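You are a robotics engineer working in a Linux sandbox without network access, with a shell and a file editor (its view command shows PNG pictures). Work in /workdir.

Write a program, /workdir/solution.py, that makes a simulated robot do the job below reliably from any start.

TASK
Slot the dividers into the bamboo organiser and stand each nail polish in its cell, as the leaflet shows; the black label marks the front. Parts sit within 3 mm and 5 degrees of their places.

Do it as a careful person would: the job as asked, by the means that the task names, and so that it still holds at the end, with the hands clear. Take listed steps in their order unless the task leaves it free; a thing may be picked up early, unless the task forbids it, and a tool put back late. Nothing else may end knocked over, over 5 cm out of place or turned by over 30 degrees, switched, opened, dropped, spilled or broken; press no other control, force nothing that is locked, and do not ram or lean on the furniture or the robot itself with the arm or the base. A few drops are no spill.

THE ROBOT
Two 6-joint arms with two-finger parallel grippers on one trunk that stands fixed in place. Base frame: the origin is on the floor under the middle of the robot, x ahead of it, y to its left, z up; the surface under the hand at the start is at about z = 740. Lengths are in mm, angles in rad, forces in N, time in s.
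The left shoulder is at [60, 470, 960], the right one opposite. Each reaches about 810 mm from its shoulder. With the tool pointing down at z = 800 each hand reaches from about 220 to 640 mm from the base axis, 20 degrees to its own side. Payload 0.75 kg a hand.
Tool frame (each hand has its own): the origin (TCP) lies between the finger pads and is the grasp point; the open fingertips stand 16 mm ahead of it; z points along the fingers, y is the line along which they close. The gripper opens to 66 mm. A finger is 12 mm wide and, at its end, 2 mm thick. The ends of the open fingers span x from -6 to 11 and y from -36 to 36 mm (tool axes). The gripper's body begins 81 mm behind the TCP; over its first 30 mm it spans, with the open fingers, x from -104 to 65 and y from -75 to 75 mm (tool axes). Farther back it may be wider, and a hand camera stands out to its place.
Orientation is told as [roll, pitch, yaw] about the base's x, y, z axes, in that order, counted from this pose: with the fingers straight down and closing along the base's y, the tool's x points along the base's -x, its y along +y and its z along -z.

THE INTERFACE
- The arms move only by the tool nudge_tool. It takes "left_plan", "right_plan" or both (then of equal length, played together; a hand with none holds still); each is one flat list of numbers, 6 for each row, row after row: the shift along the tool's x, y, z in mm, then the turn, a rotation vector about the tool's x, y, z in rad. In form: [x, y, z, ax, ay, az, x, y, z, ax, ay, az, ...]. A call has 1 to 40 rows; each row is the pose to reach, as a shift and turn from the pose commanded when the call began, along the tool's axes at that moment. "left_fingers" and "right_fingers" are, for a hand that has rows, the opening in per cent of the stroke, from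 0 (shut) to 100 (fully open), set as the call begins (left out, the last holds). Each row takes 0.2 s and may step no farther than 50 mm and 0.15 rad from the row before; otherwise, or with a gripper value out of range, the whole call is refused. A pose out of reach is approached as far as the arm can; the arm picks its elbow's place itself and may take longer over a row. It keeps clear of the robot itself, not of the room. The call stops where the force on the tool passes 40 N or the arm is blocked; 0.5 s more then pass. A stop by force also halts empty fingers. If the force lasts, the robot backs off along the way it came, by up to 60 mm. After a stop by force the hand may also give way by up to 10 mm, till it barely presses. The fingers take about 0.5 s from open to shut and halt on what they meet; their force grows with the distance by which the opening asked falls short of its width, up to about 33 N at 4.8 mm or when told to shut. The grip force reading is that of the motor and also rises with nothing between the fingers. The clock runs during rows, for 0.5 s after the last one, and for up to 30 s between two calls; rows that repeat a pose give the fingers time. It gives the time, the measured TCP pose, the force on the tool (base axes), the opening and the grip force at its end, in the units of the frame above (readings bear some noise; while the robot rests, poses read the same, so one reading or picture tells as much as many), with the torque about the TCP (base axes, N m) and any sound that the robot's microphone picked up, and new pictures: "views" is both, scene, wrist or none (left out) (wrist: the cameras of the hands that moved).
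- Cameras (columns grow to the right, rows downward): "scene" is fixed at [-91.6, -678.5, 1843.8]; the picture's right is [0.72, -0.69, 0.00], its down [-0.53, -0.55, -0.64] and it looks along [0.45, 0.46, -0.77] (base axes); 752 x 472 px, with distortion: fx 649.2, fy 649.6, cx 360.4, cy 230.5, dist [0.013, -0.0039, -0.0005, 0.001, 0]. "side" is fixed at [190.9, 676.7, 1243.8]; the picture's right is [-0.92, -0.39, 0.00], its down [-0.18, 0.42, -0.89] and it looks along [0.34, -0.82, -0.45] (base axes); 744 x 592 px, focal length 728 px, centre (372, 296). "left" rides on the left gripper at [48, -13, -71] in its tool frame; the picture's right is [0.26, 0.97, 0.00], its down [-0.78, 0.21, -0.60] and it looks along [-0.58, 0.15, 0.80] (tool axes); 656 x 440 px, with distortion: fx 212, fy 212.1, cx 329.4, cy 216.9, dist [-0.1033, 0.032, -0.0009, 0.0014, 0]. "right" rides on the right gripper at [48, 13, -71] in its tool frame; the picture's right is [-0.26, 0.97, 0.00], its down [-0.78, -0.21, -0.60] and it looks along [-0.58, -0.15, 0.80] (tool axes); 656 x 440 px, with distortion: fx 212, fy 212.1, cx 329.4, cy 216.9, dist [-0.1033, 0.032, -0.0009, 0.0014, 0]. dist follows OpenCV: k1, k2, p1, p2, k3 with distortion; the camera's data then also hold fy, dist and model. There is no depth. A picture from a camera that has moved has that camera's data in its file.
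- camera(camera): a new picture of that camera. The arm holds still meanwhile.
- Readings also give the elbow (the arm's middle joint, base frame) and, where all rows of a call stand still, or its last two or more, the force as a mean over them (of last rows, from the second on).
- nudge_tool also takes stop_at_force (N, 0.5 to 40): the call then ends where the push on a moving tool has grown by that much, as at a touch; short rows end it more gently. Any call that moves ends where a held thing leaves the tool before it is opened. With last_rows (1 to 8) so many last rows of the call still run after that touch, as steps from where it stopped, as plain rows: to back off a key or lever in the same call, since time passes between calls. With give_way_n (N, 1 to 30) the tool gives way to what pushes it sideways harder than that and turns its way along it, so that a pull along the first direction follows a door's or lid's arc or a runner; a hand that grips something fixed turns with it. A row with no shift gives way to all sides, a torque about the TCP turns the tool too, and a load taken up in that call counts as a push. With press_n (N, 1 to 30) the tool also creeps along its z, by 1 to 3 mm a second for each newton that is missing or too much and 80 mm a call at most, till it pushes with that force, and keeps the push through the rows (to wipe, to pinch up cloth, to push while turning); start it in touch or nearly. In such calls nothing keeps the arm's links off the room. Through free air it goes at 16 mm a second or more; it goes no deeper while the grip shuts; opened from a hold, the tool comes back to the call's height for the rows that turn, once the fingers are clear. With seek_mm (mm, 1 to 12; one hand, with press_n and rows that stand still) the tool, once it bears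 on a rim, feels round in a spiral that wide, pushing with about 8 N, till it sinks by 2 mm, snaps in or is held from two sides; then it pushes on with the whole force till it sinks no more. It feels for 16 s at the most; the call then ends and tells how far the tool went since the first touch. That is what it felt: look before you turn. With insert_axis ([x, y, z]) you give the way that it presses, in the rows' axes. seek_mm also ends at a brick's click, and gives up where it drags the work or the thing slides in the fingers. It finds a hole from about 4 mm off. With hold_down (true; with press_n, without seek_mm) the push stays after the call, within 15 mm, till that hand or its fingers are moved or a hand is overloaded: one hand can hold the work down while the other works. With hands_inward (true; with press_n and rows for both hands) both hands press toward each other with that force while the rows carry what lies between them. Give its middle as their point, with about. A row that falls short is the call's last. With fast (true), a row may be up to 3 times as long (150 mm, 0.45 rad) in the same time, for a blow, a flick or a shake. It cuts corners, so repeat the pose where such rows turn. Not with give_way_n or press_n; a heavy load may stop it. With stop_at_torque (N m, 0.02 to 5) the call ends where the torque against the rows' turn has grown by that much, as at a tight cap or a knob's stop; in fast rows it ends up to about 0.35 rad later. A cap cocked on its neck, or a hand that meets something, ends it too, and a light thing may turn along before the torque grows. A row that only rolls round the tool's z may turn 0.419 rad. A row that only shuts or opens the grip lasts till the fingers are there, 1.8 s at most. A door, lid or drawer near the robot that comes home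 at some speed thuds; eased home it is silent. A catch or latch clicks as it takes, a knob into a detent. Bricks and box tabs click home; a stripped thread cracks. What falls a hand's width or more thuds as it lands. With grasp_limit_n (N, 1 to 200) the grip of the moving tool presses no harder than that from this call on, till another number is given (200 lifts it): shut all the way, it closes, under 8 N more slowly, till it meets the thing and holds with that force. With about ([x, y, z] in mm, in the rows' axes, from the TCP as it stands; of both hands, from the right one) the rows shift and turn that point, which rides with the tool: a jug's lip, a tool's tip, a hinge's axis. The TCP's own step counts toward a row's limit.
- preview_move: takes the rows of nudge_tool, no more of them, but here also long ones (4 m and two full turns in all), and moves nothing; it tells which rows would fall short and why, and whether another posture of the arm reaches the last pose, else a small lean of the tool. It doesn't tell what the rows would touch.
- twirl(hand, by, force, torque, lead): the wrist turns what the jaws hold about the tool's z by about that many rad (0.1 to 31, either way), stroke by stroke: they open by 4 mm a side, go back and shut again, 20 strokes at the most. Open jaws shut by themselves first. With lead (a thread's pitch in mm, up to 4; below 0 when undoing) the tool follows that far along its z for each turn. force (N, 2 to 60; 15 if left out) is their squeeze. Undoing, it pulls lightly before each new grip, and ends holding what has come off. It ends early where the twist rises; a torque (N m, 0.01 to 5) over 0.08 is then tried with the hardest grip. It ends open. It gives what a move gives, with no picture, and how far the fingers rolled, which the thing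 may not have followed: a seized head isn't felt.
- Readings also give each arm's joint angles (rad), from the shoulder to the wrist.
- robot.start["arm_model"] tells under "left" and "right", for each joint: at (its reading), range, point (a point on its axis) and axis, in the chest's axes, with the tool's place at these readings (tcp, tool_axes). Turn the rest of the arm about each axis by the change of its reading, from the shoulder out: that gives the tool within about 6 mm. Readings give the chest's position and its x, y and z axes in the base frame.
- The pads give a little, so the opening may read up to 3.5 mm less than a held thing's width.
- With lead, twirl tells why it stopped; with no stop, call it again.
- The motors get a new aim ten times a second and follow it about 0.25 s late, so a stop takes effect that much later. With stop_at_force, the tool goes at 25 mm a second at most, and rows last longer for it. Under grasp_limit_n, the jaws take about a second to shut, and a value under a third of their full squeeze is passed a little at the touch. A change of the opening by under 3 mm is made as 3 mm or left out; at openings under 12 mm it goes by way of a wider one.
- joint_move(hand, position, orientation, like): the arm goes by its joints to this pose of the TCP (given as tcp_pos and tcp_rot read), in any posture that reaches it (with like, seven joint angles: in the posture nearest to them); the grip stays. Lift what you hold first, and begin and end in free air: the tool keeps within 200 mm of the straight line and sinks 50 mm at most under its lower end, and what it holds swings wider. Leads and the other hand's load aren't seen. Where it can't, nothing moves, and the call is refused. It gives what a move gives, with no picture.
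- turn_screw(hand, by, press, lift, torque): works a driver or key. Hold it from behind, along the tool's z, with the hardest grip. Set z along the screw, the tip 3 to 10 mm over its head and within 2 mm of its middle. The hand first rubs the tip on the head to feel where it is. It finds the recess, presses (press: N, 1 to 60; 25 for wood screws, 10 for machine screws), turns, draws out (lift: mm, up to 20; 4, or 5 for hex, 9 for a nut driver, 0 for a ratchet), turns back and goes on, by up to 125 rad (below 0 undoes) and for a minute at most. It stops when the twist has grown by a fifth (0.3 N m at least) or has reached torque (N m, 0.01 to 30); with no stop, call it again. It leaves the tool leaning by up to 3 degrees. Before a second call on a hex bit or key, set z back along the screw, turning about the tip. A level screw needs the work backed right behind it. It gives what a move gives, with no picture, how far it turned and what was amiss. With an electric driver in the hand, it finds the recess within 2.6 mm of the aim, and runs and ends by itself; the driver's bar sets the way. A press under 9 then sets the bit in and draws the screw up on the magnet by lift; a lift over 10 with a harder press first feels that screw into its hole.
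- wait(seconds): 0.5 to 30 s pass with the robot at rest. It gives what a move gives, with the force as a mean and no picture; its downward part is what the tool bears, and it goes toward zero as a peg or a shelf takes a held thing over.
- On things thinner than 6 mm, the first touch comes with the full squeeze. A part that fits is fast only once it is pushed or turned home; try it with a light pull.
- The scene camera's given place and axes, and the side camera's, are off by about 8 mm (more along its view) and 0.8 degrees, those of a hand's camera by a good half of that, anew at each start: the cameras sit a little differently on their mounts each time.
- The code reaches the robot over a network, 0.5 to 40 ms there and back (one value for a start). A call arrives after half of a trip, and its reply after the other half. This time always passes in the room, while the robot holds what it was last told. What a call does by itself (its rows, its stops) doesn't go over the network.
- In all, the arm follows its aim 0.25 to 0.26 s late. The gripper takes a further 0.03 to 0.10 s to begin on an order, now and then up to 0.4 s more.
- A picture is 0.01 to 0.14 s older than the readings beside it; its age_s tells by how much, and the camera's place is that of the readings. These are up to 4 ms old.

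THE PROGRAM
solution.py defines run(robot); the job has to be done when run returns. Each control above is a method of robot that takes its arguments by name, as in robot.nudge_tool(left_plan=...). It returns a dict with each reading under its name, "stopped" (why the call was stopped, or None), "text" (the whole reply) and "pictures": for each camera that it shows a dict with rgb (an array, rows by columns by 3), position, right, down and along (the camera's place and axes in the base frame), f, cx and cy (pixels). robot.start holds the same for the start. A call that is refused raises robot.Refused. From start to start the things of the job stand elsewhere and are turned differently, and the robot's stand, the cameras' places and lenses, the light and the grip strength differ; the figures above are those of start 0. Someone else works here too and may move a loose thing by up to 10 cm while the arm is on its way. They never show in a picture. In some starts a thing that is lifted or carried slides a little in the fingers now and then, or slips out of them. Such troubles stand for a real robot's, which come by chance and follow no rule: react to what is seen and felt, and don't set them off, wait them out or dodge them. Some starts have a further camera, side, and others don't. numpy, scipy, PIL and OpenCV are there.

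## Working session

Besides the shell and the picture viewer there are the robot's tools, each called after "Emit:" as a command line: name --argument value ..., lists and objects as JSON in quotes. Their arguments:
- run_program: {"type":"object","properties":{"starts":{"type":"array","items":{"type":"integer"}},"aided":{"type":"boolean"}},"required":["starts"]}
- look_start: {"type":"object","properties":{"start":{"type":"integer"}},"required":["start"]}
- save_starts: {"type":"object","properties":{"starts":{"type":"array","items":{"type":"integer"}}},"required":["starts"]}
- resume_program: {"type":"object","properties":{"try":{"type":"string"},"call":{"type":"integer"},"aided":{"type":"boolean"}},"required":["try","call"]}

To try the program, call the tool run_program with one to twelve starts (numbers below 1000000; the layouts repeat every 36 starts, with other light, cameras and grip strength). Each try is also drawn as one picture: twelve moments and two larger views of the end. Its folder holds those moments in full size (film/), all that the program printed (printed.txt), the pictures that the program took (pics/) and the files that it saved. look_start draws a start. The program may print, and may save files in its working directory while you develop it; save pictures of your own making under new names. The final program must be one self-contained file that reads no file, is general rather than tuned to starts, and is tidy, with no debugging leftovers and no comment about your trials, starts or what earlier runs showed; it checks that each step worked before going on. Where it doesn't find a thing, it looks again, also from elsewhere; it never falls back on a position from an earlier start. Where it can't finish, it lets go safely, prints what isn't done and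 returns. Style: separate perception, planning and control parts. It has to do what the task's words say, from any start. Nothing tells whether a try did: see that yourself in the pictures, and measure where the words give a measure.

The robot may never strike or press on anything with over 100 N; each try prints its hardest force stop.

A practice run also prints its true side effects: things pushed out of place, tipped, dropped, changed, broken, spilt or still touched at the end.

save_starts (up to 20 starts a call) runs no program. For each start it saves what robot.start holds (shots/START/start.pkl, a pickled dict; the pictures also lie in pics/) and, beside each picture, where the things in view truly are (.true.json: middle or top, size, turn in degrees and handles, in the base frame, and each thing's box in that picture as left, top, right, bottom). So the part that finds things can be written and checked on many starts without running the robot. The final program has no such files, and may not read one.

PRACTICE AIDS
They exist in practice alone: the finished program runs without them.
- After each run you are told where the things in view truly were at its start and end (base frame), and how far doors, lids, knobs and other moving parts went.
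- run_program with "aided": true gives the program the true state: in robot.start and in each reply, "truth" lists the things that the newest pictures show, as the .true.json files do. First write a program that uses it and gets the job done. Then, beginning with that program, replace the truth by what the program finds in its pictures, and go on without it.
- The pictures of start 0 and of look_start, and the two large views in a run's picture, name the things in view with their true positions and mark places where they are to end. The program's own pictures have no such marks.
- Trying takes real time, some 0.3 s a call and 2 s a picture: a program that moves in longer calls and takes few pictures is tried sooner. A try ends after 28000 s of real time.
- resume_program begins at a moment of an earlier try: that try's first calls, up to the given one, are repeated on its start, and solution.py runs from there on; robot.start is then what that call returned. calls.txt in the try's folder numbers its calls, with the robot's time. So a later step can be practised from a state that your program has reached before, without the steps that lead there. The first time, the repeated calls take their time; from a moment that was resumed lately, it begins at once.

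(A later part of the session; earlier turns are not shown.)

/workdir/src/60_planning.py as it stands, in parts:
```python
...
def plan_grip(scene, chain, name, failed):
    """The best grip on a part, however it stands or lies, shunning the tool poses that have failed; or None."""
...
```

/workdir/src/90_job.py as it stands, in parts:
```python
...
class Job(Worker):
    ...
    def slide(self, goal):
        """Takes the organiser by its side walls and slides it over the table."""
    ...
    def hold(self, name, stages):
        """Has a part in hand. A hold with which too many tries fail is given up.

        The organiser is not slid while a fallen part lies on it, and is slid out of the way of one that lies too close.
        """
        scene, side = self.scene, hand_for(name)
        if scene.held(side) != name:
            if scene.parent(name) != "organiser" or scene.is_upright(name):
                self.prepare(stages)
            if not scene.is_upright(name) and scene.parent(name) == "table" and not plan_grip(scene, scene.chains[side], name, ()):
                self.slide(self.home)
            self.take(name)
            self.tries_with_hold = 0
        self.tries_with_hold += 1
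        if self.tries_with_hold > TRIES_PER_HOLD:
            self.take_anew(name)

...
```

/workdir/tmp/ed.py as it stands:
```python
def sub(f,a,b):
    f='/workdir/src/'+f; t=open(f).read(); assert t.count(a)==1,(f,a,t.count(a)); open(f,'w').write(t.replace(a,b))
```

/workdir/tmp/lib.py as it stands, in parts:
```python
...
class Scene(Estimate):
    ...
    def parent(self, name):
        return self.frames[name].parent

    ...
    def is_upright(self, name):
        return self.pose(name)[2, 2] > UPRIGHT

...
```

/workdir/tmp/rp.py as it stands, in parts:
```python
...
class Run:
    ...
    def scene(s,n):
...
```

```bash
cd /workdir && cat src/80_worker.py src/70_control.py
```

```text
# --------------------------------------------------------------------------------------------------
# Control, part 2: looking for things, reaching for them, taking them and setting them down.
# The left hand handles the dividers and the right hand the bottles; the free hand's camera watches.
# --------------------------------------------------------------------------------------------------

SAFE_HEIGHT = TABLE + 130
HELD_DIVIDER, HELD_BOTTLE = spread((1.5, 0.3, 1.2), (0.7, 0.7, 0.3)), spread((2, 2, 1.5), (1.5, 1.5, 0))


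def hand_for(name):
    return "right" if name in CELLS else "left"


def other_hand(side):
    return "right" if side == "left" else "left"


class Worker:
    def __init__(self, robot):
        self.scene = Scene(robot.start)
        self.body = Body(robot, self.scene)
        self.tray, self.failed_grips, self.tried_rests = None, {name: [] for name in PARTS}, {name: [] for name in PARTS}

    # Looking

    def go_to_lookout(self, lookout):
        free = [side for side in SIDES if not self.scene.held(side)]
        self.travel({side: lookout_pose(side, *lookout) for side in free}, dict.fromkeys(free, FULL_OPENING))

    def search(self, names):
        """Looks from one lookout after another until each of the named things has been seen twice at one place."""
        scene, sightings = self.scene, dict.fromkeys(names, 0)
        for lookout in LOOKOUTS + LOW_LOOKOUTS:
            self.go_to_lookout(lookout)
            for side, view in zip(SIDES, self.body.look(SIDES)):
                for name in names:
                    if sightings[name] and scene.track(view, name):
                        sightings[name] += 1
                    elif sightings[name] < 2 and (name == "organiser" or side == hand_for(name)) and scene.find(view, name):
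                        sightings[name] = 1
            if min(sightings.values()) >= 2:
                return
        raise Trouble("not found: " + ", ".join(title(name) for name in names if sightings[name] < 2))

    def tour(self, side, stations):
        """Yields a picture from each pose of one hand, while the other keeps out of the way."""
        for tool in stations:
            self.travel({side: tool, other_hand(side): lookout_pose(other_hand(side), *LOOKOUTS[-1])}, {side: FULL_OPENING})
            view, = self.body.look([side])
            self.scene.locate([view], "organiser")
            self.scene.track(view, "rack")
            yield view

    def seek(self, name):
        """Looks for a lost part, round where it was last and then from afar, until three pictures agree on its pose."""
        scene, side, suspected, sightings = self.scene, hand_for(name), [], 0
        for holder in ("organiser", "rack"):
            scene.loosen(holder, level_spread(4, 1))
        last = scene.pose(name)
        point = np.r_[apply(last, middle_of(name))[:2], TABLE + 25]
        for afar, radius in zip((False, False, True, False, False), (300, 500, 1200, 1200, 1200)):
            stations = [] if afar else viewpoints(scene.chains[side], point)
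            if len(stations) < 2:
                stations = [lookout_pose(side, *lookout) for lookout in LOOKOUTS]
            views = []
            for view in self.tour(side, stations):
                seen = sightings > 0 and scene.track(view, name)
                if seen is False:
                    scene.lose(name)
                    sightings, seen = 0, scene.find(view, name, suspected)
                sightings += bool(seen)
                if sightings == 3:
                    return
                views.append(view)
            suspected = scene.suspect(views, name, last, radius)
            point = apply(suspected[0][0], middle_of(name)) if suspected else point
        scene.lose(name)
        raise Trouble(f"{title(name)} is not to be found")

    def expect(self, cameras, name):
        """Makes sure where a thing is, and first what carries it. Its neighbours are brought up to date on the way."""
        scene, views = self.scene, self.body.look(cameras)
        holder = scene.parent(name) if name in PARTS else name
        if holder != "table" and scene.locate(views, holder) is False and scene.is_upright(name):
            self.search([holder])
        elif name in PARTS and scene.locate(views, name) is False:
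            raise Trouble(f"{title(name)} is not where it was")
        elif name in CELLS:
            for other in scene.others(name):
                if other in CELLS and distance(scene.pose(other), scene.pose(name), 0) < 120:
                    scene.locate(views, other)

    def see_held(self, side, views, shift, degrees):
        """Whether it is seen how a part lies in the fingers, in which it may have slid and pivoted by about so much."""
        scene, name = self.scene, self.scene.held(side)
        for size in ((shift, degrees), (10, 10), (10, 25)):
            scene.loosen(name, pivot_spread(scene.pose(f"{side} fingers", name), *size))
            seen = scene.locate(views, name)
            if seen is not False:
                return bool(seen)
        return False

    def watch(self, side, shift, degrees):
        """Looks from both hands at the organiser and at what this hand holds."""
        scene, before = self.scene, self.scene.pose("organiser")
        scene.loosen("organiser", level_spread(1.0, 0.3))
        views = self.body.look([other_hand(side), side])
        if not scene.locate(views, "organiser"):
            self.search(["organiser"])
        elif distance(before, scene.pose("organiser")) < 20:
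            if self.see_held(side, views, shift, degrees):
                return
            raise Trouble(f"{title(scene.held(side))} is not seen in the fingers")
        raise Trouble("the organiser has been moved")

    def watcher(self, side, point, line=None):
        """The goal of the free hand for watching this one at work at a point."""
        other = other_hand(side)
        tool = watching_pose(self.scene.chains[other], point, line)
        return {other: lookout_pose(other, *LOOKOUTS[-1]) if tool is None else tool}

    def outlines(self, but=None):
        """What is covered of the table, the organiser aside."""
        loose = [name for name in self.scene.others(but) if name in PARTS and self.scene.parent(name) == "table"]
        return [self.tray] + [self.scene.outline(name) for name in ["rack"] + loose]

    # Moving

    def raised(self, side, place, rise):
        """The pose lifted, and leant away from the shoulder by as little as keeps it within reach."""
        chain, goal = self.scene.chains[side], shifted(place, Z * rise)
        axis = turn(Z, heading(chain, goal[:3, 3])) @ -Y
        leant = (pose(goal[:3, 3], turn(axis, angle) @ goal[:3, :3]) for angle in np.radians(np.arange(0, 40)))
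        return next((place for place in leant if chain.overreach(place) < 0), goal)

    def lift(self, sides, rise, **options):
        self.body.move({side: self.raised(side, self.body.tool(side), rise) for side in sides}, **options)

    def safe_height(self, side, goal, clear):
        """The tool's height at which what it holds stays this far over the table as it turns on its way to a goal."""
        scene, name = self.scene, self.scene.held(side)
        if not name:
            return SAFE_HEIGHT
        points = apply(scene.pose(name, f"{side} tool"), scene.shapes[name].surface())
        way = scene.chains[side].line(self.body.tool(side), goal, 60)
        return TABLE + clear - min((points @ tool[2, :3]).min() for tool in way)

    def travel(self, goals, openings=None, clear=FLOOR + BOTTLE_LIFT):
        """Takes hands to poses by way of a safe height."""
        routes = {}
        for side, goal in goals.items():
            start, height = self.body.tool(side), self.safe_height(side, goal, clear)
            far = np.linalg.norm(gap(start, goal)[[0, 1, 3, 4, 5]] * (1, 1, 100, 100, 100)) > 15
            routes[side] = [self.raised(side, place, height - place[2, 3]) for place in (start, goal)
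                            if far and place[2, 3] < height - 3] + [goal]
        self.body.move(routes, openings=openings)

    def reach_for(self, name, plan, watcher):
        """Brings open fingers down round a thing, following it if it is moved. The plan gives each hand's grip."""
        scene, body = self.scene, self.body
        for _ in range(4):
            before, grips = scene.pose(name), plan()
            self.travel({**watcher, **{side: self.raised(side, backed(grip.tool, 65), 0) for side, grip in grips.items()}},
                        {**dict.fromkeys(watcher, FULL_OPENING), **{side: grip.opening for side, grip in grips.items()}})
            for heights in ((APPROACH,), (10, 0)):
                self.expect(list(grips), name)
                goals = {side: scene.pose(name) @ inverse(before) @ grip.tool for side, grip in grips.items()}
                astray = any(distance(body.tool(side), goal) > 150 for side, goal in goals.items())
                if astray or distance(before, scene.pose(name)) > 15:
                    break
                body.descend(goals, heights)
            else:
                return grips
        raise Trouble(f"{title(name)} does not stay where it is seen")

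    def close_on(self, name, grips):
        """Shuts the fingers and makes sure that they hold something as wide as was planned."""
        for side, grip in grips.items():
            if grip.rise:
                self.lift([side], grip.rise, step=5, free=False)
        self.body.fingers(dict.fromkeys(grips, 0))
        if not all(max(grip.width - 6, 1.5) < self.scene.opening[side] < grip.width + 3 for side, grip in grips.items()):
            raise Trouble(f"{title(name)} is not in the fingers")

    def take(self, name):
        """Takes hold of a part. If that fails, the part has to be looked for anew."""
        scene, side, tried = self.scene, hand_for(name), []

        def plan():
            grip = plan_grip(scene, scene.chains[side], name, self.failed_grips[name])
            if grip is None:
                raise Trouble(f"{title(name)} is out of reach")
            tried.append(grip.tool)
            return {side: grip}

        goal = scene.pose("organiser") @ PARTS[name]
        points = [np.r_[place[:2, 3], TABLE + RIM + 15] for place in (goal, scene.pose(name))]
        nearest = min(points, key=lambda point: abs(point[1] - scene.chains[other_hand(side)].shoulder[1]))
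        try:
            self.close_on(name, self.reach_for(name, plan, self.watcher(side, nearest, goal[:3, 0] if name in SLOTS else None)))
        except Trouble:
            scene.lose(name)
            self.failed_grips[name] += tried[-1:]
            raise
        scene.pinch(side, name, HELD_BOTTLE if name in CELLS else HELD_DIVIDER)

    def set_down(self, side):
        """Sets the held part down where it can be taken better; if the hand hides it, as it was last seen in the fingers."""
        scene, body, name = self.scene, self.body, self.scene.held(side)
        for _ in range(3):
            rest = plan_rest(scene, side, self.outlines(name) + [scene.outline("organiser")], self.tried_rests[name])
            if rest is None:
                raise Trouble(f"there is no place to set {title(name)} down")
            tool, point = rest @ scene.pose(f"{side} tool", name), apply(rest, middle_of(name))
            watcher = self.watcher(side, point + Z * 40, None if name in CELLS else rest[:3, 0])
            self.travel({side: self.raised(side, tool, 45), **watcher})
            views = body.look([other_hand(side), side])
            for holder in ("organiser", "rack"):
                scene.locate(views, holder)
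            self.see_held(side, views[::-1], 6, 5)
            if distance(tool, rest @ scene.pose(f"{side} tool", name)) < 25:
                break
        tool = rest @ scene.pose(f"{side} tool", name)
        self.tried_rests[name].append(tool)
        body.move({side: shifted(tool, Z * 12)}, step=10)
        body.move({side: shifted(tool, Z * -3)}, step=4, free=False)
        own_axes = adjoint(pose(rotation=rest[:3, :3].T))
        scene.place(name, scene.support(name, rest), rest, own_axes @ spread((4, 4, 1), (1, 1, 1.5)) @ own_axes.T)
        self.let_go(side, scene.opening[side] + 16)

    def let_go(self, side, opening, rise=75):
        self.body.fingers({side: opening})
        self.body.move({side: self.raised(side, backed(self.body.tool(side), rise), 0)}, step=15)

    def recover(self):
        """Lets go of whatever is not carried, and lifts both hands clear."""
        body, scene = self.body, self.scene
        shut = [side for side in SIDES if body.shut[side] and not scene.held(side)]
        if shut:
            body.fingers({side: scene.opening[side] + 14 for side in shut})
        for side, arm in body.arms.items():
            rise = SAFE_HEIGHT - arm.tool[2, 3]
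            if rise > 15 and arm.solve(self.raised(side, arm.tool, rise)) is not None:
                self.lift([side], rise, step=15, free=False)
            if arm.flipped or arm.tool[2, 3] < SAFE_HEIGHT - 30:
                body.draw_back(side)
        for side, arm in body.arms.items():
            if arm.flipped or not arm.in_step:
                body.get_in_step(side)
# --------------------------------------------------------------------------------------------------
# Control, part 1: moving the soft arms. A joint rests short of its aim by a lag that depends on the
# way it last moved; the lags are learnt on the go and put into the rows.
# --------------------------------------------------------------------------------------------------

class Trouble(Exception):
    """A step that did not work."""


class Arm:
    SAG = np.array([0, 8, 3, 0, 0, 0]) / 1000
    FRICTION = np.array([2, 16, 6, 2, 3, 2.5]) / 1000
    LEAST_STEP = 0.0012

    def __init__(self, side, scene):
        self.side, self.scene, self.chain = side, scene, scene.chains[side]
        self.lag = {1: self.SAG - self.FRICTION, -1: self.SAG + self.FRICTION}
        self.way = np.zeros(6)
        self.in_step = False
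        self.aim = self.angles - self.SAG

    @property
    def angles(self):
        return self.scene.angles[self.side]

    @property
    def tool(self):
        return self.scene.pose(f"{self.side} tool")

    @property
    def flipped(self):
        """Whether the wrist has rolled over into its other, cramped posture."""
        return abs(self.angles[3]) > 1.9

    def solve(self, goal, near=None):
        """The joint readings at which the tool truly is at the goal, or None."""
        offsets = self.scene.frames[f"{self.side} arm"].offsets
        end = goal @ inverse(self.scene.frames[f"{self.side} tool"].local)
        angles = self.chain.solve(end, (self.angles if near is None else near) + offsets)
        return None if angles is None else angles - offsets

    def course(self, goals):
        """Joint readings for a series of tool poses, bridging those that are out of reach or would roll the wrist over."""
        course, last, wrung = [self.angles], self.angles, False
        for goal in goals:
            angles = self.solve(goal, last)
            if angles is not None and abs(angles[3]) > 1.7 and not self.flipped:
                angles, wrung = self.solve(goal, Chain.mirrored(angles)), True
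            course.append(np.full(6, np.nan) if angles is None else angles)
            last = last if angles is None else angles
        if angles is None:
            raise Trouble(f"the {self.side} hand cannot reach {np.round(goals[-1][:3, 3])}")
        course, rows = np.array(course), np.arange(len(course))
        course[1:-1][wrung & (np.abs(course[1:-1, 3]) > 0.7), 3:] = np.nan
        return np.array([np.interp(rows[1:], rows[np.isfinite(joint)], joint[np.isfinite(joint)]) for joint in course.T]).T

    @property
    def slack_aim(self):
        return self.angles - (self.lag[1] + self.lag[-1]) / 2

    def eased(self, goal, point):
        """The goal, leant slightly about a point so that the stiff joints need not move the wrist in or out."""
        now, then = (apply(place, self.chain.wrist) - self.chain.shoulder for place in (self.tool, goal))
        lean = (np.hypot(*now[:2]) - np.hypot(*then[:2])) / (then + self.chain.shoulder - point)[2]
        leant = turn_about(point, unit(np.cross(Z, then)), np.clip(lean, -0.018, 0.018)) @ goal
        return leant if self.chain.overreach(leant) < 2 else goal

    def swung(self, goal, anchor, point, shift):
        """The goal, turned by the wrist alone about an anchor so that a point moves sideways, to the anchor's left."""
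        axis = unit(apply(goal, self.chain.wrist) - anchor)
        return turn_about(anchor, axis, shift / np.linalg.norm(np.cross(axis, point - anchor))) @ goal

    def aims(self, course):
        """The aims that make the joints follow a course. A joint with no way to go only stops pressing."""
        held, self.way, aims = self.angles.copy(), np.zeros(6), []
        self.began = held.copy()
        resting = np.clip(held - self.aim, self.lag[1], self.lag[-1])
        for angles in course:
            moves = np.abs(angles - held) > self.LEAST_STEP
            self.way = np.where(moves, np.sign(angles - held), self.way)
            held = np.where(moves | ((angles - held) * self.way > 0), angles, held)
            aims.append(held - np.where(self.way > 0, self.lag[1], np.where(self.way < 0, self.lag[-1], resting)))
        return aims

    def rows(self, aims):
        """The rows of one call, which count from the pose aimed at so far."""
        start = inverse(self.chain.forward(self.aim)[0])
        self.aim = aims[-1]
        return [float(value) for aim in aims for value in pose_twist(start @ self.chain.forward(aim)[0])]

    def step_size(self, first, second):
        """How many rows a change of aim needs at the least."""
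        step = gap(self.chain.forward(first)[0], self.chain.forward(second)[0])
        return max(np.linalg.norm(step[:3]) / 45, np.linalg.norm(step[3:]) / 0.13, np.abs(second - first).max() / 0.2)

    def learn_lags(self):
        lags = self.angles - self.aim
        stuck = (self.angles - self.began) * self.way < 0.002
        for joint in np.flatnonzero(self.way):
            way = int(self.way[joint])
            surprise = np.clip(lags[joint] - self.lag[way][joint], -0.02, 0.02)
            if not stuck[joint]:
                self.lag[way][joint] += 0.7 * surprise
                self.lag[-way][joint] += 0.2 * surprise
            elif surprise * way < 0:
                self.lag[way][joint] += surprise
        middle = (self.lag[1] + self.lag[-1]) / 2
        friction = np.clip(middle - self.lag[1], 0.0005, 2.5 * self.FRICTION)
        self.lag = {1: middle - friction, -1: middle + friction}


class Body:
    """Both arms, their grippers and the cameras. A move that is stopped, or loses its load, raises Trouble."""

    def __init__(self, robot, scene):
        self.robot, self.scene = robot, scene
        self.arms = {side: Arm(side, scene) for side in SIDES}
        self.shut = dict.fromkeys(SIDES, False)

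    def tool(self, side):
        return self.arms[side].tool

    def _call(self, control, sides, **arguments):
        before = dict(self.scene.opening)
        reply = control(**arguments)
        self.scene.read(reply)
        stopped = reply["stopped"] or ("a pose was out of reach" if "out of reach" in reply["text"] else None)
        for side in sides if stopped else ():
            self.arms[side].aim, self.arms[side].in_step = self.arms[side].slack_aim, False
        for side in SIDES:
            name = self.scene.held(side)
            if name and self.scene.opening[side] < before[side] / 3:
                self.scene.lose(name)
                raise Trouble(f"{title(name)} slipped out of the fingers")
        if stopped:
            raise Trouble(stopped)

    def draw_back(self, side):
        """Raises a hand and draws it in by shoulder and elbow alone, which any posture allows."""
        angles = self.arms[side].angles
        self.play({side: [np.r_[angles[0], 0.1, 1.5, np.clip(angles[3:], -2.9, 2.9)]] * 2})

    def get_in_step(self, side):
        """Goes by the joints to where the hand is, which tells exactly what the arm aims at, and rights its wrist."""
        arm = self.arms[side]
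        arm.aim, arm.in_step = arm.slack_aim, True
        place = arm.chain.forward(arm.aim)[0]
        if arm.flipped:
            arm.aim = Chain.mirrored(arm.aim)
        try:
            self._call(self.robot.joint_move, [side], hand=side, position=place[:3, 3].tolist(),
                       orientation=Rotation.from_matrix(place[:3, :3] @ DOWNWARD).as_euler("xyz").tolist(),
                       like=np.insert(arm.aim, 2, 0).tolist())
        except self.robot.Refused:
            arm.aim, arm.in_step = arm.slack_aim, False

    def play(self, aims, openings=None):
        """Plays aims for one or both arms, in as many rows and calls as they need."""
        rows, options = {side: [] for side in aims}, {}
        last = {side: self.arms[side].aim for side in aims}
        for row in zip(*aims.values()):
            count = int(max(self.arms[side].step_size(last[side], aim) for side, aim in zip(aims, row))) + 1
            for side, aim in zip(aims, row):
                rows[side] += [last[side] + (aim - last[side]) * (i + 1) / count for i in range(count)]
                last[side] = aim
        for side, opening in (openings or {}).items():
            options[f"{side}_fingers"], self.shut[side] = float(min(100 * opening / FULL_OPENING, 100)), bool(opening == 0)
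        for first in range(0, len(next(iter(rows.values()))), 40):
            before = {side: self.arms[side].aim for side in aims}
            plans = {f"{side}_plan": self.arms[side].rows(rows[side][first:first + 40]) for side in aims}
            try:
                self._call(self.robot.nudge_tool, aims, **plans, **options)
            except self.robot.Refused as refusal:
                for side in aims:
                    self.arms[side].aim = before[side]
                raise Trouble(f"a move was refused: {refusal}") from refusal

    def follow(self, goals, free=True, openings=None, rest=1):
        """Takes the tools through series of poses, one a row. Lags are learnt where nothing is touched."""
        courses = {side: self.arms[side].course(poses) for side, poses in goals.items()}
        aims = {side: self.arms[side].aims(course) for side, course in courses.items()}
        self.play({side: rows + rows[-1:] * rest for side, rows in aims.items()}, openings)
        for side in goals if free else ():
            if self.arms[side].flipped:
                raise Trouble(f"the {side} wrist has rolled over")
            self.arms[side].learn_lags()

    def move(self, goals, step=30.0, **options):
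        """Moves the tools in straight lines, through a list of poses or to one, at up to step mm a row."""
        poses = {}
        for side, goal in goals.items():
            corners = [self.tool(side)] + (goal if isinstance(goal, list) else [goal])
            lines = [self.arms[side].chain.line(start, end, step) for start, end in zip(corners, corners[1:])]
            poses[side] = list(itertools.chain(*lines))
        longest = max(map(len, poses.values()))
        self.follow({side: rows + rows[-1:] * (longest - len(rows)) for side, rows in poses.items()}, **options)

    def descend(self, goals, heights, tip=(0, 0, 0), step=10.0):
        """Brings a point of the tool down to these heights over its goal in turn, each step mending the last."""
        for height in heights:
            stops = {side: backed(goal, height) for side, goal in goals.items()}
            self.move({side: self.arms[side].eased(stop, apply(stop, tip)) for side, stop in stops.items()}, step=step)

    def fingers(self, openings):
        """Opens or shuts grippers with the arms at rest."""
        aims = {side: self.arms[side].aims([self.arms[side].angles] * 4) for side in openings}
        self.play(aims, openings)

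    def look(self, cameras):
        pictures = [self.robot.camera(camera=camera)["pictures"][camera] for camera in cameras]
        return [self.scene.view(picture, camera) for picture, camera in zip(pictures, cameras)]
```

```bash
cd /workdir/tmp && python - <<'E'
from ed import sub
sub('../src/90_job.py','''            if not scene.is_upright(name) and scene.parent(name) == "table" and not plan_grip(scene, scene.chains[side], name, ()):
                self.slide(self.home)
''','''            fallen = scene.parent(name) == "table" and not scene.is_upright(name)
            if fallen and plan_grip(scene, scene.chains[side], name, ()) is None:
                self.slide(self.home)
''') if False else None
E
cat ed.py; cat ../src/60_planning.py
```

```text
def sub(f,a,b):
    f='/workdir/src/'+f; t=open(f).read(); assert t.count(a)==1,(f,a,t.count(a)); open(f,'w').write(t.replace(a,b))
# --------------------------------------------------------------------------------------------------
# Planning, part 1: grips. A part is best taken so that it can go straight to its place. One that has
# fallen is taken as it can be, and set down where it can be taken better.
# --------------------------------------------------------------------------------------------------

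Grip = collections.namedtuple("Grip", "tool opening width rise", defaults=[0.0])

TILTS = np.radians([10, 15, 20, 25, 30, 34, 38, 42])
DIVIDER_TILTS = TILTS[:6]
TURNS = np.array([flat_pose(0, 0, 0, angle) for angle in np.radians(np.arange(0, 360, 10))])
TURNING_COSTS = 30 * np.minimum(np.abs(wrap(np.radians(np.arange(0, 360, 10)))), 0.5)
EASY_REACH, DETOUR = 18.0, 90.0
APPROACH, DIVIDER_LIFT, BOTTLE_LIFT = 28.0, 62.0, BOTTLE_HEIGHT + 20
STAND_FRONT, STAND_TOP = 188.0, 845.0
HAND_CORNERS = np.array([(x, side * y, z) for x, y, z in ((67, 28, -71), (40, 75, -81), (-40, 75, -81), (-115, 25, -95))
                         for side in (-1, 1)], float)
WALL_OPENING, DIVIDER_OPENING, SCOOP_OPENING, EDGE_OPENING, BOTTLE_OPENING, BOTTLE_RELEASE = 38.0, 19.0, 52.0, 56.0, 44.0, 32.0


def heading(chain, points):
    return np.arctan2(points[..., 1] - chain.shoulder[1], points[..., 0] - chain.shoulder[0])


def askew(chain, tools):
    """How far the tool is turned from facing away from the shoulder."""
    return np.abs(wrap(np.arctan2(-tools[..., 0, 1], tools[..., 1, 1]) - heading(chain, tools[..., :3, 3])))


def tilt_of(held):
    """The tool's tilt when it holds an upright part at this pose in the part's frame."""
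    return np.arctan2(-held[..., 2, 0], -held[..., 2, 2])


def backed(tool, way):
    """The tool drawn back, as nearly upward as can be without moving its fingers sideways."""
    return shifted(tool, way * unit(Z - tool[:3, 1] * tool[2, 1]))


def strain(chain, tools, lift, slack=0.0):
    """The overreach with the tool at these poses or lifted from them; infinite next to the robot's stand, less some slack."""
    lifted = tools + pose(Z * lift) - np.eye(4)
    corners = (tools[..., None, :3, :3] @ HAND_CORNERS[:, :, None])[..., 0] + tools[..., None, :3, 3]
    on_stand = ((corners[..., 0] < STAND_FRONT - slack) & (corners[..., 2] < STAND_TOP - slack)).any(-1)
    return np.where(on_stand, np.inf, np.maximum(chain.overreach(tools), chain.overreach(lifted)))


def effort(overreach, tilt=0.0):
    """A cost that prefers an upright tool and a bent arm."""
    return np.where(overreach > 0, np.inf, np.degrees(np.abs(tilt)) + 1.2 * np.maximum(overreach + EASY_REACH, 0))


def crowding(grip, obstacles):
    """A cost of how deep some points lie in the hand, with 3 mm to spare, as its fingers open or shut."""
    local = apply(inverse(grip.tool), obstacles)
    boxes = hand_shape(grip.opening, grip.opening - (20 if grip.rise else grip.width - 12)).boxes
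    local = local[(np.abs(local[:, 1]) < 81) & (np.abs(local[:, 0] + 26) < 100) & (local[:, 2] < 21)][:, None]
    depth = np.minimum(local - boxes[:, 0], boxes[:, 1] - local).min(-1).max(initial=-3) + 3
    return 5 * depth + 25 * max(depth - 4, 0) ** 2 if depth < 10 else np.inf


def lowest_point(grip):
    """The height of the open fingers' lowest point, or of the hand's less some room to spare."""
    fingers = np.vstack([(hull + Y * grip.opening / 2) * (1, side, 1) for hull in FINGER_HULLS for side in (-1, 1)])
    return min(apply(grip.tool, fingers)[:, 2].min(), apply(grip.tool, HAND_CORNERS)[:, 2].min() - 20)


def cheapest(chain, options, obstacles, floor, shunned=()):
    """Of some (cost, grip) pairs the best, with crowding and nearness to shunned tool poses counted in; or (inf, None)."""
    least, best = np.inf, None
    for cost, grip in sorted(options, key=lambda option: option[0]):
        if cost >= least:
            break
        if lowest_point(grip) > floor:
            cost += crowding(grip, obstacles) + 50 * sum(distance(grip.tool, tool, 60) < 22 for tool in shunned)
            if cost < least and chain.is_easy(grip.tool) and chain.overreach(backed(grip.tool, APPROACH)) < 0:
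                least, best = cost, grip
    return least, best


def top_grip(along, tilt, depth):
    """The tool's pose for holding a top edge that runs along x, the fingers centred on a point of it."""
    return tool_pose((along + (5 + depth) * np.sin(tilt), 0, -depth), 0, tilt)


def best_hold(kind, tilt):
    """Dividers are held deep, and midway between two notches, so that the fingers end up inside cells."""
    return (0 if kind == "long" else -PITCH / 2), tilt, (15 if tilt < 0.48 else 10)


def serves(kind, held):
    """Whether a divider that is held so can go into its slot, the fingers passing those that it crosses."""
    tilt = tilt_of(held)
    along = np.abs(held[..., 0, 3] - (5 - held[..., 2, 3]) * np.sin(tilt))
    placed = along < PITCH + 5 if kind == "long" else np.abs(along - PITCH / 2) < 9
    return placed & (held[..., 1, 1] > 0.9) & (tilt > -0.05) & (tilt < 0.65)


def facing_away(chain, place):
    """A divider's pose or the same turned end for end, whichever points away from the shoulder."""
    return nearest_half_turn(place, flat_pose(0, 0, 0, heading(chain, place[:3, 3])))


def lies_flat(place):
    return abs(place[2, 1]) > 0.97


def pinching(place, slant):
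    """For fingers that lean less than a divider by slant: the pose they are centred on, their opening and their rise.

    They right the divider about its bottom edge as they shut. If it lies flat, one finger first goes under its top
    edge and raises that; the steeper this finger is, the sooner the divider slides off it.
    """
    if lies_flat(place):
        return place @ pose(rotation=turn(X, -slant)) @ pose(np.sign(slant) * (SCOOP_OPENING / 2 - 11) * Y), SCOOP_OPENING, 26.0
    righted = place @ turn_about(-Z * DIVIDER_HEIGHT, X, -slant)
    return righted @ pose(-10 * np.sin(slant) * Y), DIVIDER_OPENING + 62 * abs(np.sin(slant)), 0.0


def face_grips(chain, kind, place, slot):
    """Grips on a divider's faces, with their costs."""
    end, holds, costs = DIVIDER_HALF[kind] - 9, [], []
    for along, tilt, depth in itertools.product(grid_lines(13 if kind == "long" else 11) / 2,
                                                (-0.26, 0, *DIVIDER_TILTS, 0.8), (10, 5) if lies_flat(place) else (15, 10, 5)):
        best_along, _, deepest = best_hold(kind, tilt)
        if depth <= deepest:
            pads = apply(top_grip(along, tilt, depth), PAD_MIDDLE)[0]
            along += np.clip(pads, -end, end) - pads
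            holds.append(top_grip(along, tilt, depth))
            costs.append(abs(along - best_along) / 1.2 + 5 * (deepest - depth) + 200 * max(0.17 - tilt, 0))
    holds, lean = np.array(holds), np.arctan2(place[2, 1], place[2, 2])
    in_slot = np.where(serves(kind, holds), strain(chain, slot @ holds, DIVIDER_LIFT), np.inf)
    hand_leans = np.radians([30, 45, 53] if lies_flat(place) else [0, 15, 30, 45])
    for hand_lean, facing in itertools.product(hand_leans, (np.eye(4), HALF_TURN)):
        if -0.13 < abs(lean) - hand_lean < (0.95 if lies_flat(place) else 0.6):
            slant = lean - np.copysign(hand_lean, lean)
            centre, opening, rise = pinching(place, slant)
            tools = centre @ facing @ holds
            here = strain(chain, tools, DIVIDER_LIFT)
            efforts = np.minimum(effort(np.maximum(here, in_slot), tilt_of(holds)), DETOUR + effort(here, tilt_of(holds)))
            leaning = 20 * hand_lean + 40 * abs(slant) + 250 * max(abs(slant) - 0.68, 0)
            for tool, cost in zip(tools, costs + efforts + 6 * askew(chain, tools) + leaning):
                yield cost, Grip(tool, opening, DIVIDER_THICKNESS, rise)


def rim_rests(scene, chain, name):
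    """Poses, with costs, in which a divider lies flat along a wall of the organiser and a finger gets under its top edge.

    They are off the wall's middle, so that its notches do not come over the dividers that carry it.
    """
    organiser, obstacles = scene.pose("organiser"), scene.obstacles(name)
    for out, shift in itertools.product((X, Y, -X, -Y), grid_lines(4) / 2):
        reach, along = np.abs(out[:2]) @ ORGANISER_HALF + (DIVIDER_HEIGHT - WALL - RIB) / 2 - 1, np.cross(Z, out)
        place = organiser @ pose(out * reach + along * shift + Z * (RIM + DIVIDER_THICKNESS / 2), np.array([along, Z, out]).T)
        grips = face_grips(chain, DIVIDER_KINDS[name], place, facing_away(chain, organiser @ SLOTS[name]))
        retaking, _ = cheapest(chain, grips, obstacles, TABLE + FLOOR)
        if np.isfinite(retaking):
            yield from ((retaking / 2 + abs(shift) / 4, place @ facing) for facing in (np.eye(4), HALF_TURN))


def edge_grips(chain, kind, place, rests):
    """Grips across the long edges of a fallen divider, with their costs; the best ones can take it to one of some rests."""
    flat = pose(-Z * DIVIDER_HEIGHT / 2, turn(X, -np.copysign(np.pi / 2, place[2, 1])))
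    alongs = np.r_[grid_lines(3 if kind == "long" else 4), np.multiply((-1, 1), DIVIDER_HALF[kind] - 7)]
    slope = np.arctan2(*(place @ flat)[2, 1:3])
    for slant, facing in itertools.product((0, 0.6 * slope), (np.eye(4), HALF_TURN)):
        centre = place @ flat @ turn_about(-np.sign(slope) * Y * DIVIDER_HEIGHT / 2, X, -slant)
        for along, tilt, depth in itertools.product(alongs, np.radians(np.arange(-24, 37, 12)), (2.5, 3.5, 6.5)):
            hold = facing @ tool_pose((along, 0, 5 * abs(np.sin(tilt)) - depth), 0, tilt) @ pose((-3.5, 0, -15.6))
            tool, laid = centre @ hold, np.reshape(rests, (-1, 4, 4)) @ flat @ hold
            onward = (laid[:, 2, 2] < 0) & (askew(chain, laid) < 2.5) & (strain(chain, laid, DIVIDER_LIFT) < -5)
            cost = effort(strain(chain, tool, DIVIDER_LIFT), tilt) + abs(along) / 6 + 6 * askew(chain, tool) + 150 * abs(slant)
            yield cost + 60 / depth + DETOUR * (4 if onward.any() else 5), Grip(tool, EDGE_OPENING, DIVIDER_HEIGHT)


def entry_pose(kind, inset, near, far):
    """A divider in its slot's frame: drawn back by inset from the near wall, its ends this high over the rim."""
    half = DIVIDER_HALF[kind]
    return pose((inset - half, 0, near), turn(Y, (near - far) / (2 * half))) @ pose((half, 0, DIVIDER_HEIGHT))


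def cap_grip(tilt, yaw=0.0, cap=Z * CAP_MIDDLE):
    """The tool's pose with the pads on the middle of a bottle's cap."""
    return tool_pose(cap, yaw, tilt) @ pose(-PAD_MIDDLE)


def cell_costs(chain, tools, obstacles):
    """The cost of standing a bottle in its cell with the tool at each of these poses."""
    costs = effort(strain(chain, tools, BOTTLE_LIFT)) + np.where(askew(chain, tools) < 1.2, 6 * askew(chain, tools), np.inf)
    for index in np.flatnonzero(np.isfinite(costs)):
        costs[index] += crowding(Grip(tools[index], BOTTLE_RELEASE, 2 * CAP_RADIUS), obstacles)
    return costs


def standing_grips(chain, place, cell, obstacles):
    """Grips on a standing bottle, with their costs; the best ones let it stand in its cell turned as it is now."""
    for tilt in (*TILTS[2:], 0.9, 1.05, 1.2):
        tools, in_cell = place @ TURNS @ cap_grip(tilt), cell_costs(chain, cell @ TURNS @ cap_grip(tilt), obstacles)
        costs = effort(strain(chain, tools, BOTTLE_LIFT), tilt) + 6 * askew(chain, tools)
        for index, (tool, cost) in enumerate(zip(tools, costs)):
            onward = (in_cell + np.roll(TURNING_COSTS, index)).min() if tilt <= TILTS[-1] else np.inf
            yield cost + min(onward, DETOUR), Grip(tool, BOTTLE_OPENING, 2 * CAP_RADIUS)


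def lying_grips(chain, place):
    """Grips on a fallen bottle's cap, with their costs; the best ones let the hand stand it up and lean it least sideways."""
    cap, axis = apply(place, Z * CAP_MIDDLE), place[:3, 2]
    for half_turns, tilt, roll in itertools.product((0, 1), np.radians(np.arange(-70, 71, 5)), np.linspace(-0.66, 0.66, 7)):
        tool = turn_about(cap, axis, roll) @ cap_grip(tilt, np.arctan2(axis[1], axis[0]) + half_turns * np.pi, cap)
        upright = tilt_of(inverse(place) @ tool)
        if abs(upright) < 2.1:
            cost = effort(strain(chain, tool, BOTTLE_LIFT), tilt / 2) + 6 * askew(chain, tool) + 40 * abs(upright - 0.2)
            cost += 60 * abs(roll) + DETOUR * (not -0.9 < upright < 1.3)
            yield cost, Grip(tool, BOTTLE_OPENING - 14 * abs(roll), 2 * CAP_RADIUS)


def plan_grip(scene, chain, name, failed):
    """The best grip on a part, however it stands or lies, shunning the tool poses that have failed; or None."""
    place, goal, obstacles = scene.pose(name), scene.pose("organiser") @ PARTS[name], scene.obstacles(name)
    if name in SLOTS:
        options = list(face_grips(chain, DIVIDER_KINDS[name], place, facing_away(chain, goal)))
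        if abs(place[2, 1]) > 0.7:
            options += edge_grips(chain, DIVIDER_KINDS[name], place, [rest for _, rest in rim_rests(scene, chain, name)])
    else:
        options = standing_grips(chain, place, goal, obstacles) if scene.is_upright(name) else lying_grips(chain, place)
    floor = min(TABLE + FLOOR + 1, apply(place, scene.shapes[name].surface())[:, 2].min() - 2.5)
    return cheapest(chain, options, obstacles, floor, failed)[1]


def plan_turn(scene, chain, colour):
    """The turn with which the held bottle is best stood in its cell, or None if it is not held fit for that."""
    held = scene.pose("right tool", colour)
    costs = TURNING_COSTS + cell_costs(chain, scene.pose("organiser") @ CELLS[colour] @ TURNS @ held, scene.obstacles(colour))
    return TURNS[costs.argmin()] if costs.min() < DETOUR and -0.2 < tilt_of(held) < 0.95 else None


def clearance(places, half, outlines):
    """The gap between a rectangle at each of these poses and the nearest of some convex outlines or the stand."""
    local = np.c_[rectangle(np.eye(4), half), np.zeros(4), np.ones(4)]
    corners = (places[..., None, :2, :] @ local[:, :, None])[..., 0]
    gaps = [corners[..., 0].min(-1) - STAND_FRONT + 22]
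    for outline in outlines:
        sides = unit(np.roll(outline, 1, 0) - outline)
        normals = np.broadcast_to(sides[:, ::-1] * (1, -1), places.shape[:-2] + outline.shape)
        axes = np.concatenate([places[..., :2, :2], np.swapaxes(normals, -1, -2)], -1)
        own, other = corners @ axes, outline @ axes
        gaps.append(np.maximum(own.min(-2) - other.max(-2), other.min(-2) - own.max(-2)).max(-1))
    return np.min(gaps, axis=0)


def table_rests(chain, name, held, points, outlines):
    """Poses of a held part on free spots of the table, with their costs: upright, else lying, else as it hangs."""
    span = np.vstack(outlines)[:, 1]
    spots = np.array([flat_pose(x, y, TABLE, heading(chain, np.array([x, y])) + yaw) for x in range(280, 500, 35)
                      for y in np.arange(span.min() - 70, span.max() + 70, 35) for yaw in np.linspace(-1.2, 1.2, 7)])
    room = clearance(spots, (40 if name in CELLS else DIVIDER_HALF[DIVIDER_KINDS[name]], 40), outlines)
    spots, room = spots[room > 15], room[room > 15]
    steep = spots @ tool_pose(Z * 30, 0, DIVIDER_TILTS[-1])
    awkward = (strain(chain, steep, DIVIDER_LIFT) > 0) | ~np.array([chain.is_easy(tool) for tool in steep], bool)
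    radius = np.linalg.norm(spots[:, :2, 3] - chain.shoulder[:2], axis=1)
    costs = np.abs(radius - 430) / 10 + np.maximum(50 - room, 0) / 2 + 45 * awkward
    tilts = {0.2: 3 * DETOUR, tilt_of(held): 0} if abs(held[2, 1]) < 0.5 else {0.0: 3 * DETOUR}
    if name in CELLS:
        tilts[tilt_of(held) - np.copysign(np.pi / 2, tilt_of(held))] = 2 * DETOUR
    for tilt, extra in tilts.items():
        place = tool_pose((0, 0, 0), 0, tilt) @ inverse(held)
        place = shifted(place, -np.r_[apply(place, middle_of(name))[:2], apply(place, points)[:, 2].min()])
        yield from zip(costs + extra, spots @ place)


def plan_rest(scene, side, outlines, tried):
    """The pose at which to set the held part down, shunning the tool poses that were tried for that; or None."""
    chain, name, width = scene.chains[side], scene.held(side), scene.opening[side]
    held, obstacles = scene.pose(f"{side} tool", name), scene.obstacles(name)
    fingertips = apply(held, [(3.5, way * width / 2, 17) for way in (-1, 1)])
    rests = list(table_rests(chain, name, held, np.vstack([scene.shapes[name].surface(), fingertips]), outlines))
    if name in SLOTS and width > DIVIDER_HEIGHT / 2:
        rests += [(cost, place) for cost, place in rim_rests(scene, chain, name) if (place @ held)[2, 2] < 0]
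    tools = np.array([place @ held for _, place in rests]).reshape(-1, 4, 4)
    costs = [cost for cost, _ in rests] + effort(strain(chain, tools, DIVIDER_LIFT)) + 6 * askew(chain, tools)
    options = [(cost, Grip(tool, width + 16, width)) for cost, tool in zip(costs, tools)]
    _, grip = cheapest(chain, options, obstacles, TABLE - 3, tried)
    return None if grip is None else grip.tool @ inverse(held)
```

```bash
cd /workdir && cat src/65_places.py; cat tmp/t72.py; ls runs 2>/dev/null | tail -20; ls
```

```text
# --------------------------------------------------------------------------------------------------
# Planning, part 2: where the organiser has to stand for the left hand to reach all its slots and the
# right hand all its cells, how it gets there, and where the cameras look from.
# --------------------------------------------------------------------------------------------------

MOST_EFFORT = 48.0
LOOKOUTS = ((500, 230, 1030, 0.0, 0.2), (540, 340, 990, -0.3, 0.1), (350, 170, 1000, -0.2, 0.5), (330, 180, 1030, 0.0, 0.0),
            (380, 420, 1030, 0.3, 0.1))
LOW_LOOKOUTS = tuple((x, y + 50, z - 70, yaw, tilt) for x, y, z, yaw, tilt in LOOKOUTS)


def wall_grips(side):
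    """The tool's poses, in the organiser's frame, for holding either side wall; the least tilted first."""
    return [facing @ pose((0, (1 if side == "left" else -1) * (ORGANISER_HALF[1] - 6), RIM)) @ top_grip(x, tilt, 4)
            for tilt in TILTS for x in (-0.5 * PITCH, 0.5 * PITCH, -1.5 * PITCH) for facing in (np.eye(4), HALF_TURN)]


def wall_costs(chain, side, places):
    """The effort of each wall grip (first axis) with the organiser at each pose."""
    costs = []
    for grip in wall_grips(side):
        tools = places @ grip
        outward = np.where(tools[..., 0, 0] < 0, 0, np.inf)
        costs.append(effort(strain(chain, tools, 30), tilt_of(grip)) + outward)
    return np.array(costs)


def plan_wall_grips(chains, path):
    """A grip for each hand that serves for as much of the path as can be, and how many poses that is."""
    costs = {side: np.maximum.accumulate(wall_costs(chains[side], side, path), axis=1) for side in SIDES}
    count = min(np.isfinite(costs[side]).sum(1).max() for side in SIDES)
    return {side: wall_grips(side)[costs[side][:, count - 1].argmin()] for side in SIDES}, count


def divider_strain(chain, places, kind, tilt):
    """The strain of holding a divider at these poses, with the tool facing away from the shoulder."""
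    away = ((places[..., :2, 3] - chain.shoulder[:2]) * places[..., :2, 0]).sum(-1) >= 0
    places = np.where(away[..., None, None], places, places @ HALF_TURN)
    return strain(chain, places @ top_grip(*best_hold(kind, tilt)), DIVIDER_LIFT)


def bottle_strain(chain, feet, tilt):
    """The strain of holding a bottle at these feet, or carrying it over them, with the tool facing away from the shoulder."""
    out, _, up = apply(cap_grip(tilt), chain.wrist)
    radius = np.linalg.norm(feet[..., :2] - chain.shoulder[:2], axis=-1) + out
    return np.maximum(*[chain.excess(radius, feet[..., 2] + lift + up - chain.shoulder[2]) for lift in (0, BOTTLE_LIFT)])


def stage_efforts(chains, places, stage):
    """The least effort of putting in each part of a stage (first axis) with the organiser at each pose."""
    if stage == "bottles":
        strains = [[bottle_strain(chains["right"], (places @ cell)[..., :3, 3], tilt) for tilt in TILTS]
                   for cell in CELLS.values()]
    else:
        strains = [[divider_strain(chains["left"], places @ slot, stage, tilt) for tilt in DIVIDER_TILTS]
                   for name, slot in SLOTS.items() if DIVIDER_KINDS[name] == stage]
    return np.array([np.min([effort(s, tilt) for s, tilt in zip(by_tilt, TILTS)], axis=0) for by_tilt in strains])


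class SlideMap:
    """The poses to which both hands can slide the organiser past some outlines, and the best ways there."""

    GRID = np.arange(296, 700, 8.0), np.arange(-256, 200, 8.0), np.radians(np.arange(-70, 41, 5))
    SCALE = np.array([1, 1, 130])

    def __init__(self, chains, start, outlines):
        self.chains, self.height = chains, start[2, 3]
        self.facing = np.eye(4) if start[0, 0] > 0 else HALF_TURN
        cells = np.vstack([self._cell(start), list(itertools.product(*self.GRID))])
        places = np.tile(pose(Z * self.height), (len(cells), 1, 1))
        places[:, :2, 3], places[:, :3, :3] = cells[:, :2], Rotation.from_rotvec(np.outer(cells[:, 2], Z)).as_matrix()
        room = clearance(places, ORGANISER_HALF, outlines)
        free = room > min(4, room[0] - 4)
        for side in SIDES:
            free[free] = np.isfinite(wall_costs(chains[side], side, places[free])).any(0)
        free[0] = True
        self.cells, self.places, self.room = cells[free], places[free] @ self.facing, room[free]
        first, second = cKDTree(self.cells * self.SCALE).query_pairs(18.5, output_type="ndarray").T
        length = np.linalg.norm((self.cells[first] - self.cells[second]) * self.SCALE, axis=1) + 0.01
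        tightness = np.maximum(18 - np.minimum(self.room[first], self.room[second]), 0)
        graph = coo_matrix((length * (1 + (tightness / 8) ** 2), (first, second)), (len(self.cells),) * 2)
        self.travel, self.previous = dijkstra(graph, directed=False, indices=0, return_predecessors=True)

    def _cell(self, place):
        return np.r_[place[:2, 3], yaw_of(place @ self.facing)]

    def path(self, goal):
        """Poses from the start to the goal, or as near to it as the organiser gets."""
        misses = np.linalg.norm((self.cells - self._cell(goal)) * self.SCALE, axis=1)
        index = np.where(np.isfinite(self.travel), misses, np.inf).argmin()
        cells = [self._cell(goal)] if misses[index] < 12 else []
        while index >= 0:
            cells.insert(0, self.cells[index])
            index = self.previous[index]
        cells = np.array(cells)
        for _ in range(3):
            cells[1:-1] = (cells[:-2] + cells[1:-1] + cells[2:]) / 3
        return np.array([flat_pose(x, y, self.height, yaw) @ self.facing for x, y, yaw in cells])

    def workplace(self, stages):
        """The pose that suits the first stage and as many after it as can be, or None."""
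        usable = np.isfinite(self.travel) & (self.room > 7)
        places = self.places[usable]
        travel = (self.travel[usable] / 25 + np.maximum(15 - self.room[usable], 0)
                  + 5 * np.abs(self.cells[usable, 2] - self.cells[0, 2]))
        by_stage = [stage_efforts(self.chains, places, stage) for stage in stages]
        for count in range(len(stages), 0, -1):
            efforts = np.concatenate(by_stage[:count])
            costs = np.where(efforts.max(0) < MOST_EFFORT - 8, (efforts.max(0) + efforts.mean(0)) / 2 + travel, np.inf)
            if np.isfinite(costs).any():
                return places[costs.argmin()]
        return None


def lookout_pose(side, x, y, z, yaw, tilt):
    sign = 1 if side == "left" else -1
    return tool_pose((x, sign * y, z), sign * yaw, tilt)


def viewpoints(chain, point):
    """Poses of the tool for its camera to look down at a point from the left, from the right and from straight behind."""
    yaw, found = heading(chain, point), []
    for roll in (-0.4, 0.4, 0.0):
        tools = (turn_about(point, turn(Z, yaw) @ X, roll) @ tool_pose(point, yaw, tilt) @ pose((55, 0, -220))
                 for tilt in (0.2, 0.05, 0.4, -0.15, 0.6, 0.8))
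        found += itertools.islice((tool for tool in tools if chain.overreach(tool) < -10 and chain.is_easy(tool)), 1)
    return found


def watching_pose(chain, point, line=None):
    """The free hand's pose for looking at a point from its own side, and well across a line there; or None."""
    options = []
    for degrees, away, tilt in itertools.product(range(50, 161, 10), (300, 250), (55, 40, 25)):
        yaw = -np.sign(chain.shoulder[1]) * np.radians(degrees)
        eye = point + turn(Z, yaw) @ (-away, 0, 0.57 * away)
        tool = tool_pose(eye, yaw, np.radians(tilt)) @ pose((-48, 0, 71))
        cramped = (max(chain.overreach(tool) + 15, 0) + max(eye[0] - 620, 0)
                   + max(270 - np.linalg.norm(apply(tool, chain.wrist) - chain.shoulder), 0))
        lengthwise = 0 if line is None else max(0.64 - abs(line @ turn(Z, yaw) @ Y), 0)
        options.append((abs(degrees - 110) / 10 - away / 25 - tilt / 10 + cramped + 40 * lengthwise, tool))
    return next((tool for _, tool in sorted(options, key=lambda option: option[0]) if chain.posture(tool) is not None), None)
from rp import *
import re, lib_old as O
for run in sys.argv[1:]:
    R=Run(run); out=''; same=0; tot=0
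    for l in open(R.dir+'/dbg.txt'):
        m=re.match(r'\[(\d+)\] t=\d+ (take|put_bottle) (.*)',l)
        if not m: continue
        n=min(k for k in R.order if k>int(m.group(1))); sc,_=R.scene(n); name=m.group(3)
        if m.group(2)=='take':
            ch=sc.chains[hand_for(name)]; a,b=plan_grip(sc,ch,name,[]),O.plan_grip(sc,ch,name,[]); tot+=1
            if a is not None and b is not None and distance(a.tool,b.tool)<0.1: same+=1
            else: out+=' DIFF %s %s'%(name,None if a is None or b is None else round(distance(a.tool,b.tool)))
        elif sc.held('right'):
            held=sc.pose('right tool',name); T=sc.pose('organiser')@CELLS[name]@TURNS@held
            a,b=[(TURNING_COSTS+f(sc.chains['right'],T,sc.obstacles(name))) for f in (cell_costs,O.cell_costs)]
            out+=' %.0f/%.0f%s'%(a.min(),b.min(),'*'*int(a.argmin()!=b.argmin()))
    print(run,same,tot,out,flush=True)
041_start197
042_start179
042_start182
042_start185
042_start189
042_start191
042_start196
043_start183
043_start184
043_start186
043_start187
043_start188
043_start190
044_start186
045_start178
045_start181
045_start192
045_start193
045_start194
045_start195
build.py
dev
pics
runs
shots
solution.py
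src
start0
tmp
```

```bash
cd /workdir/tmp && python - <<'E'
from ed import sub
sub('90_job.py','''            if not scene.is_upright(name) and scene.parent(name) == "table" and not plan_grip(scene, scene.chains[side], name, ()):
                self.slide(self.home)
''','''            fallen = scene.parent(name) == "table" and not scene.is_upright(name)
            if fallen and plan_grip(scene, scene.chains[side], name, ()) is None:
                self.slide(self.home)
''')
E
cd /workdir && python build.py lib && python build.py && python tmp/lint.py; ls runs | grep 039; cd tmp; time python t72.py 039_start160 039_start161 039_start162 039_start163
```

```text
unused def run
unused arg effect place
2444 lines; longer than 120/130/140: [68, 0, 0]
039_start160
039_start161
039_start162
039_start163
039_start164
039_start165
039_start170
039_start172
039_start175
039_start179
039_start180
039_start181
039_start160 14 14  1/1 1/1 1/1 5/5 2/2 3/3 3/3
039_start161 14 14  2/2 3/3 2/2 5/5 4/4 3/3 5/5
039_start162 15 15  0/0 2/2 0/0 1/1 2/2 1/1 1/1 4/4
039_start163 14 14  2/2 0/0 0/0 3/3 1/1 3/3 3/3
real	0m15.448s
user	0m24.330s
sys	0m0.578s
```

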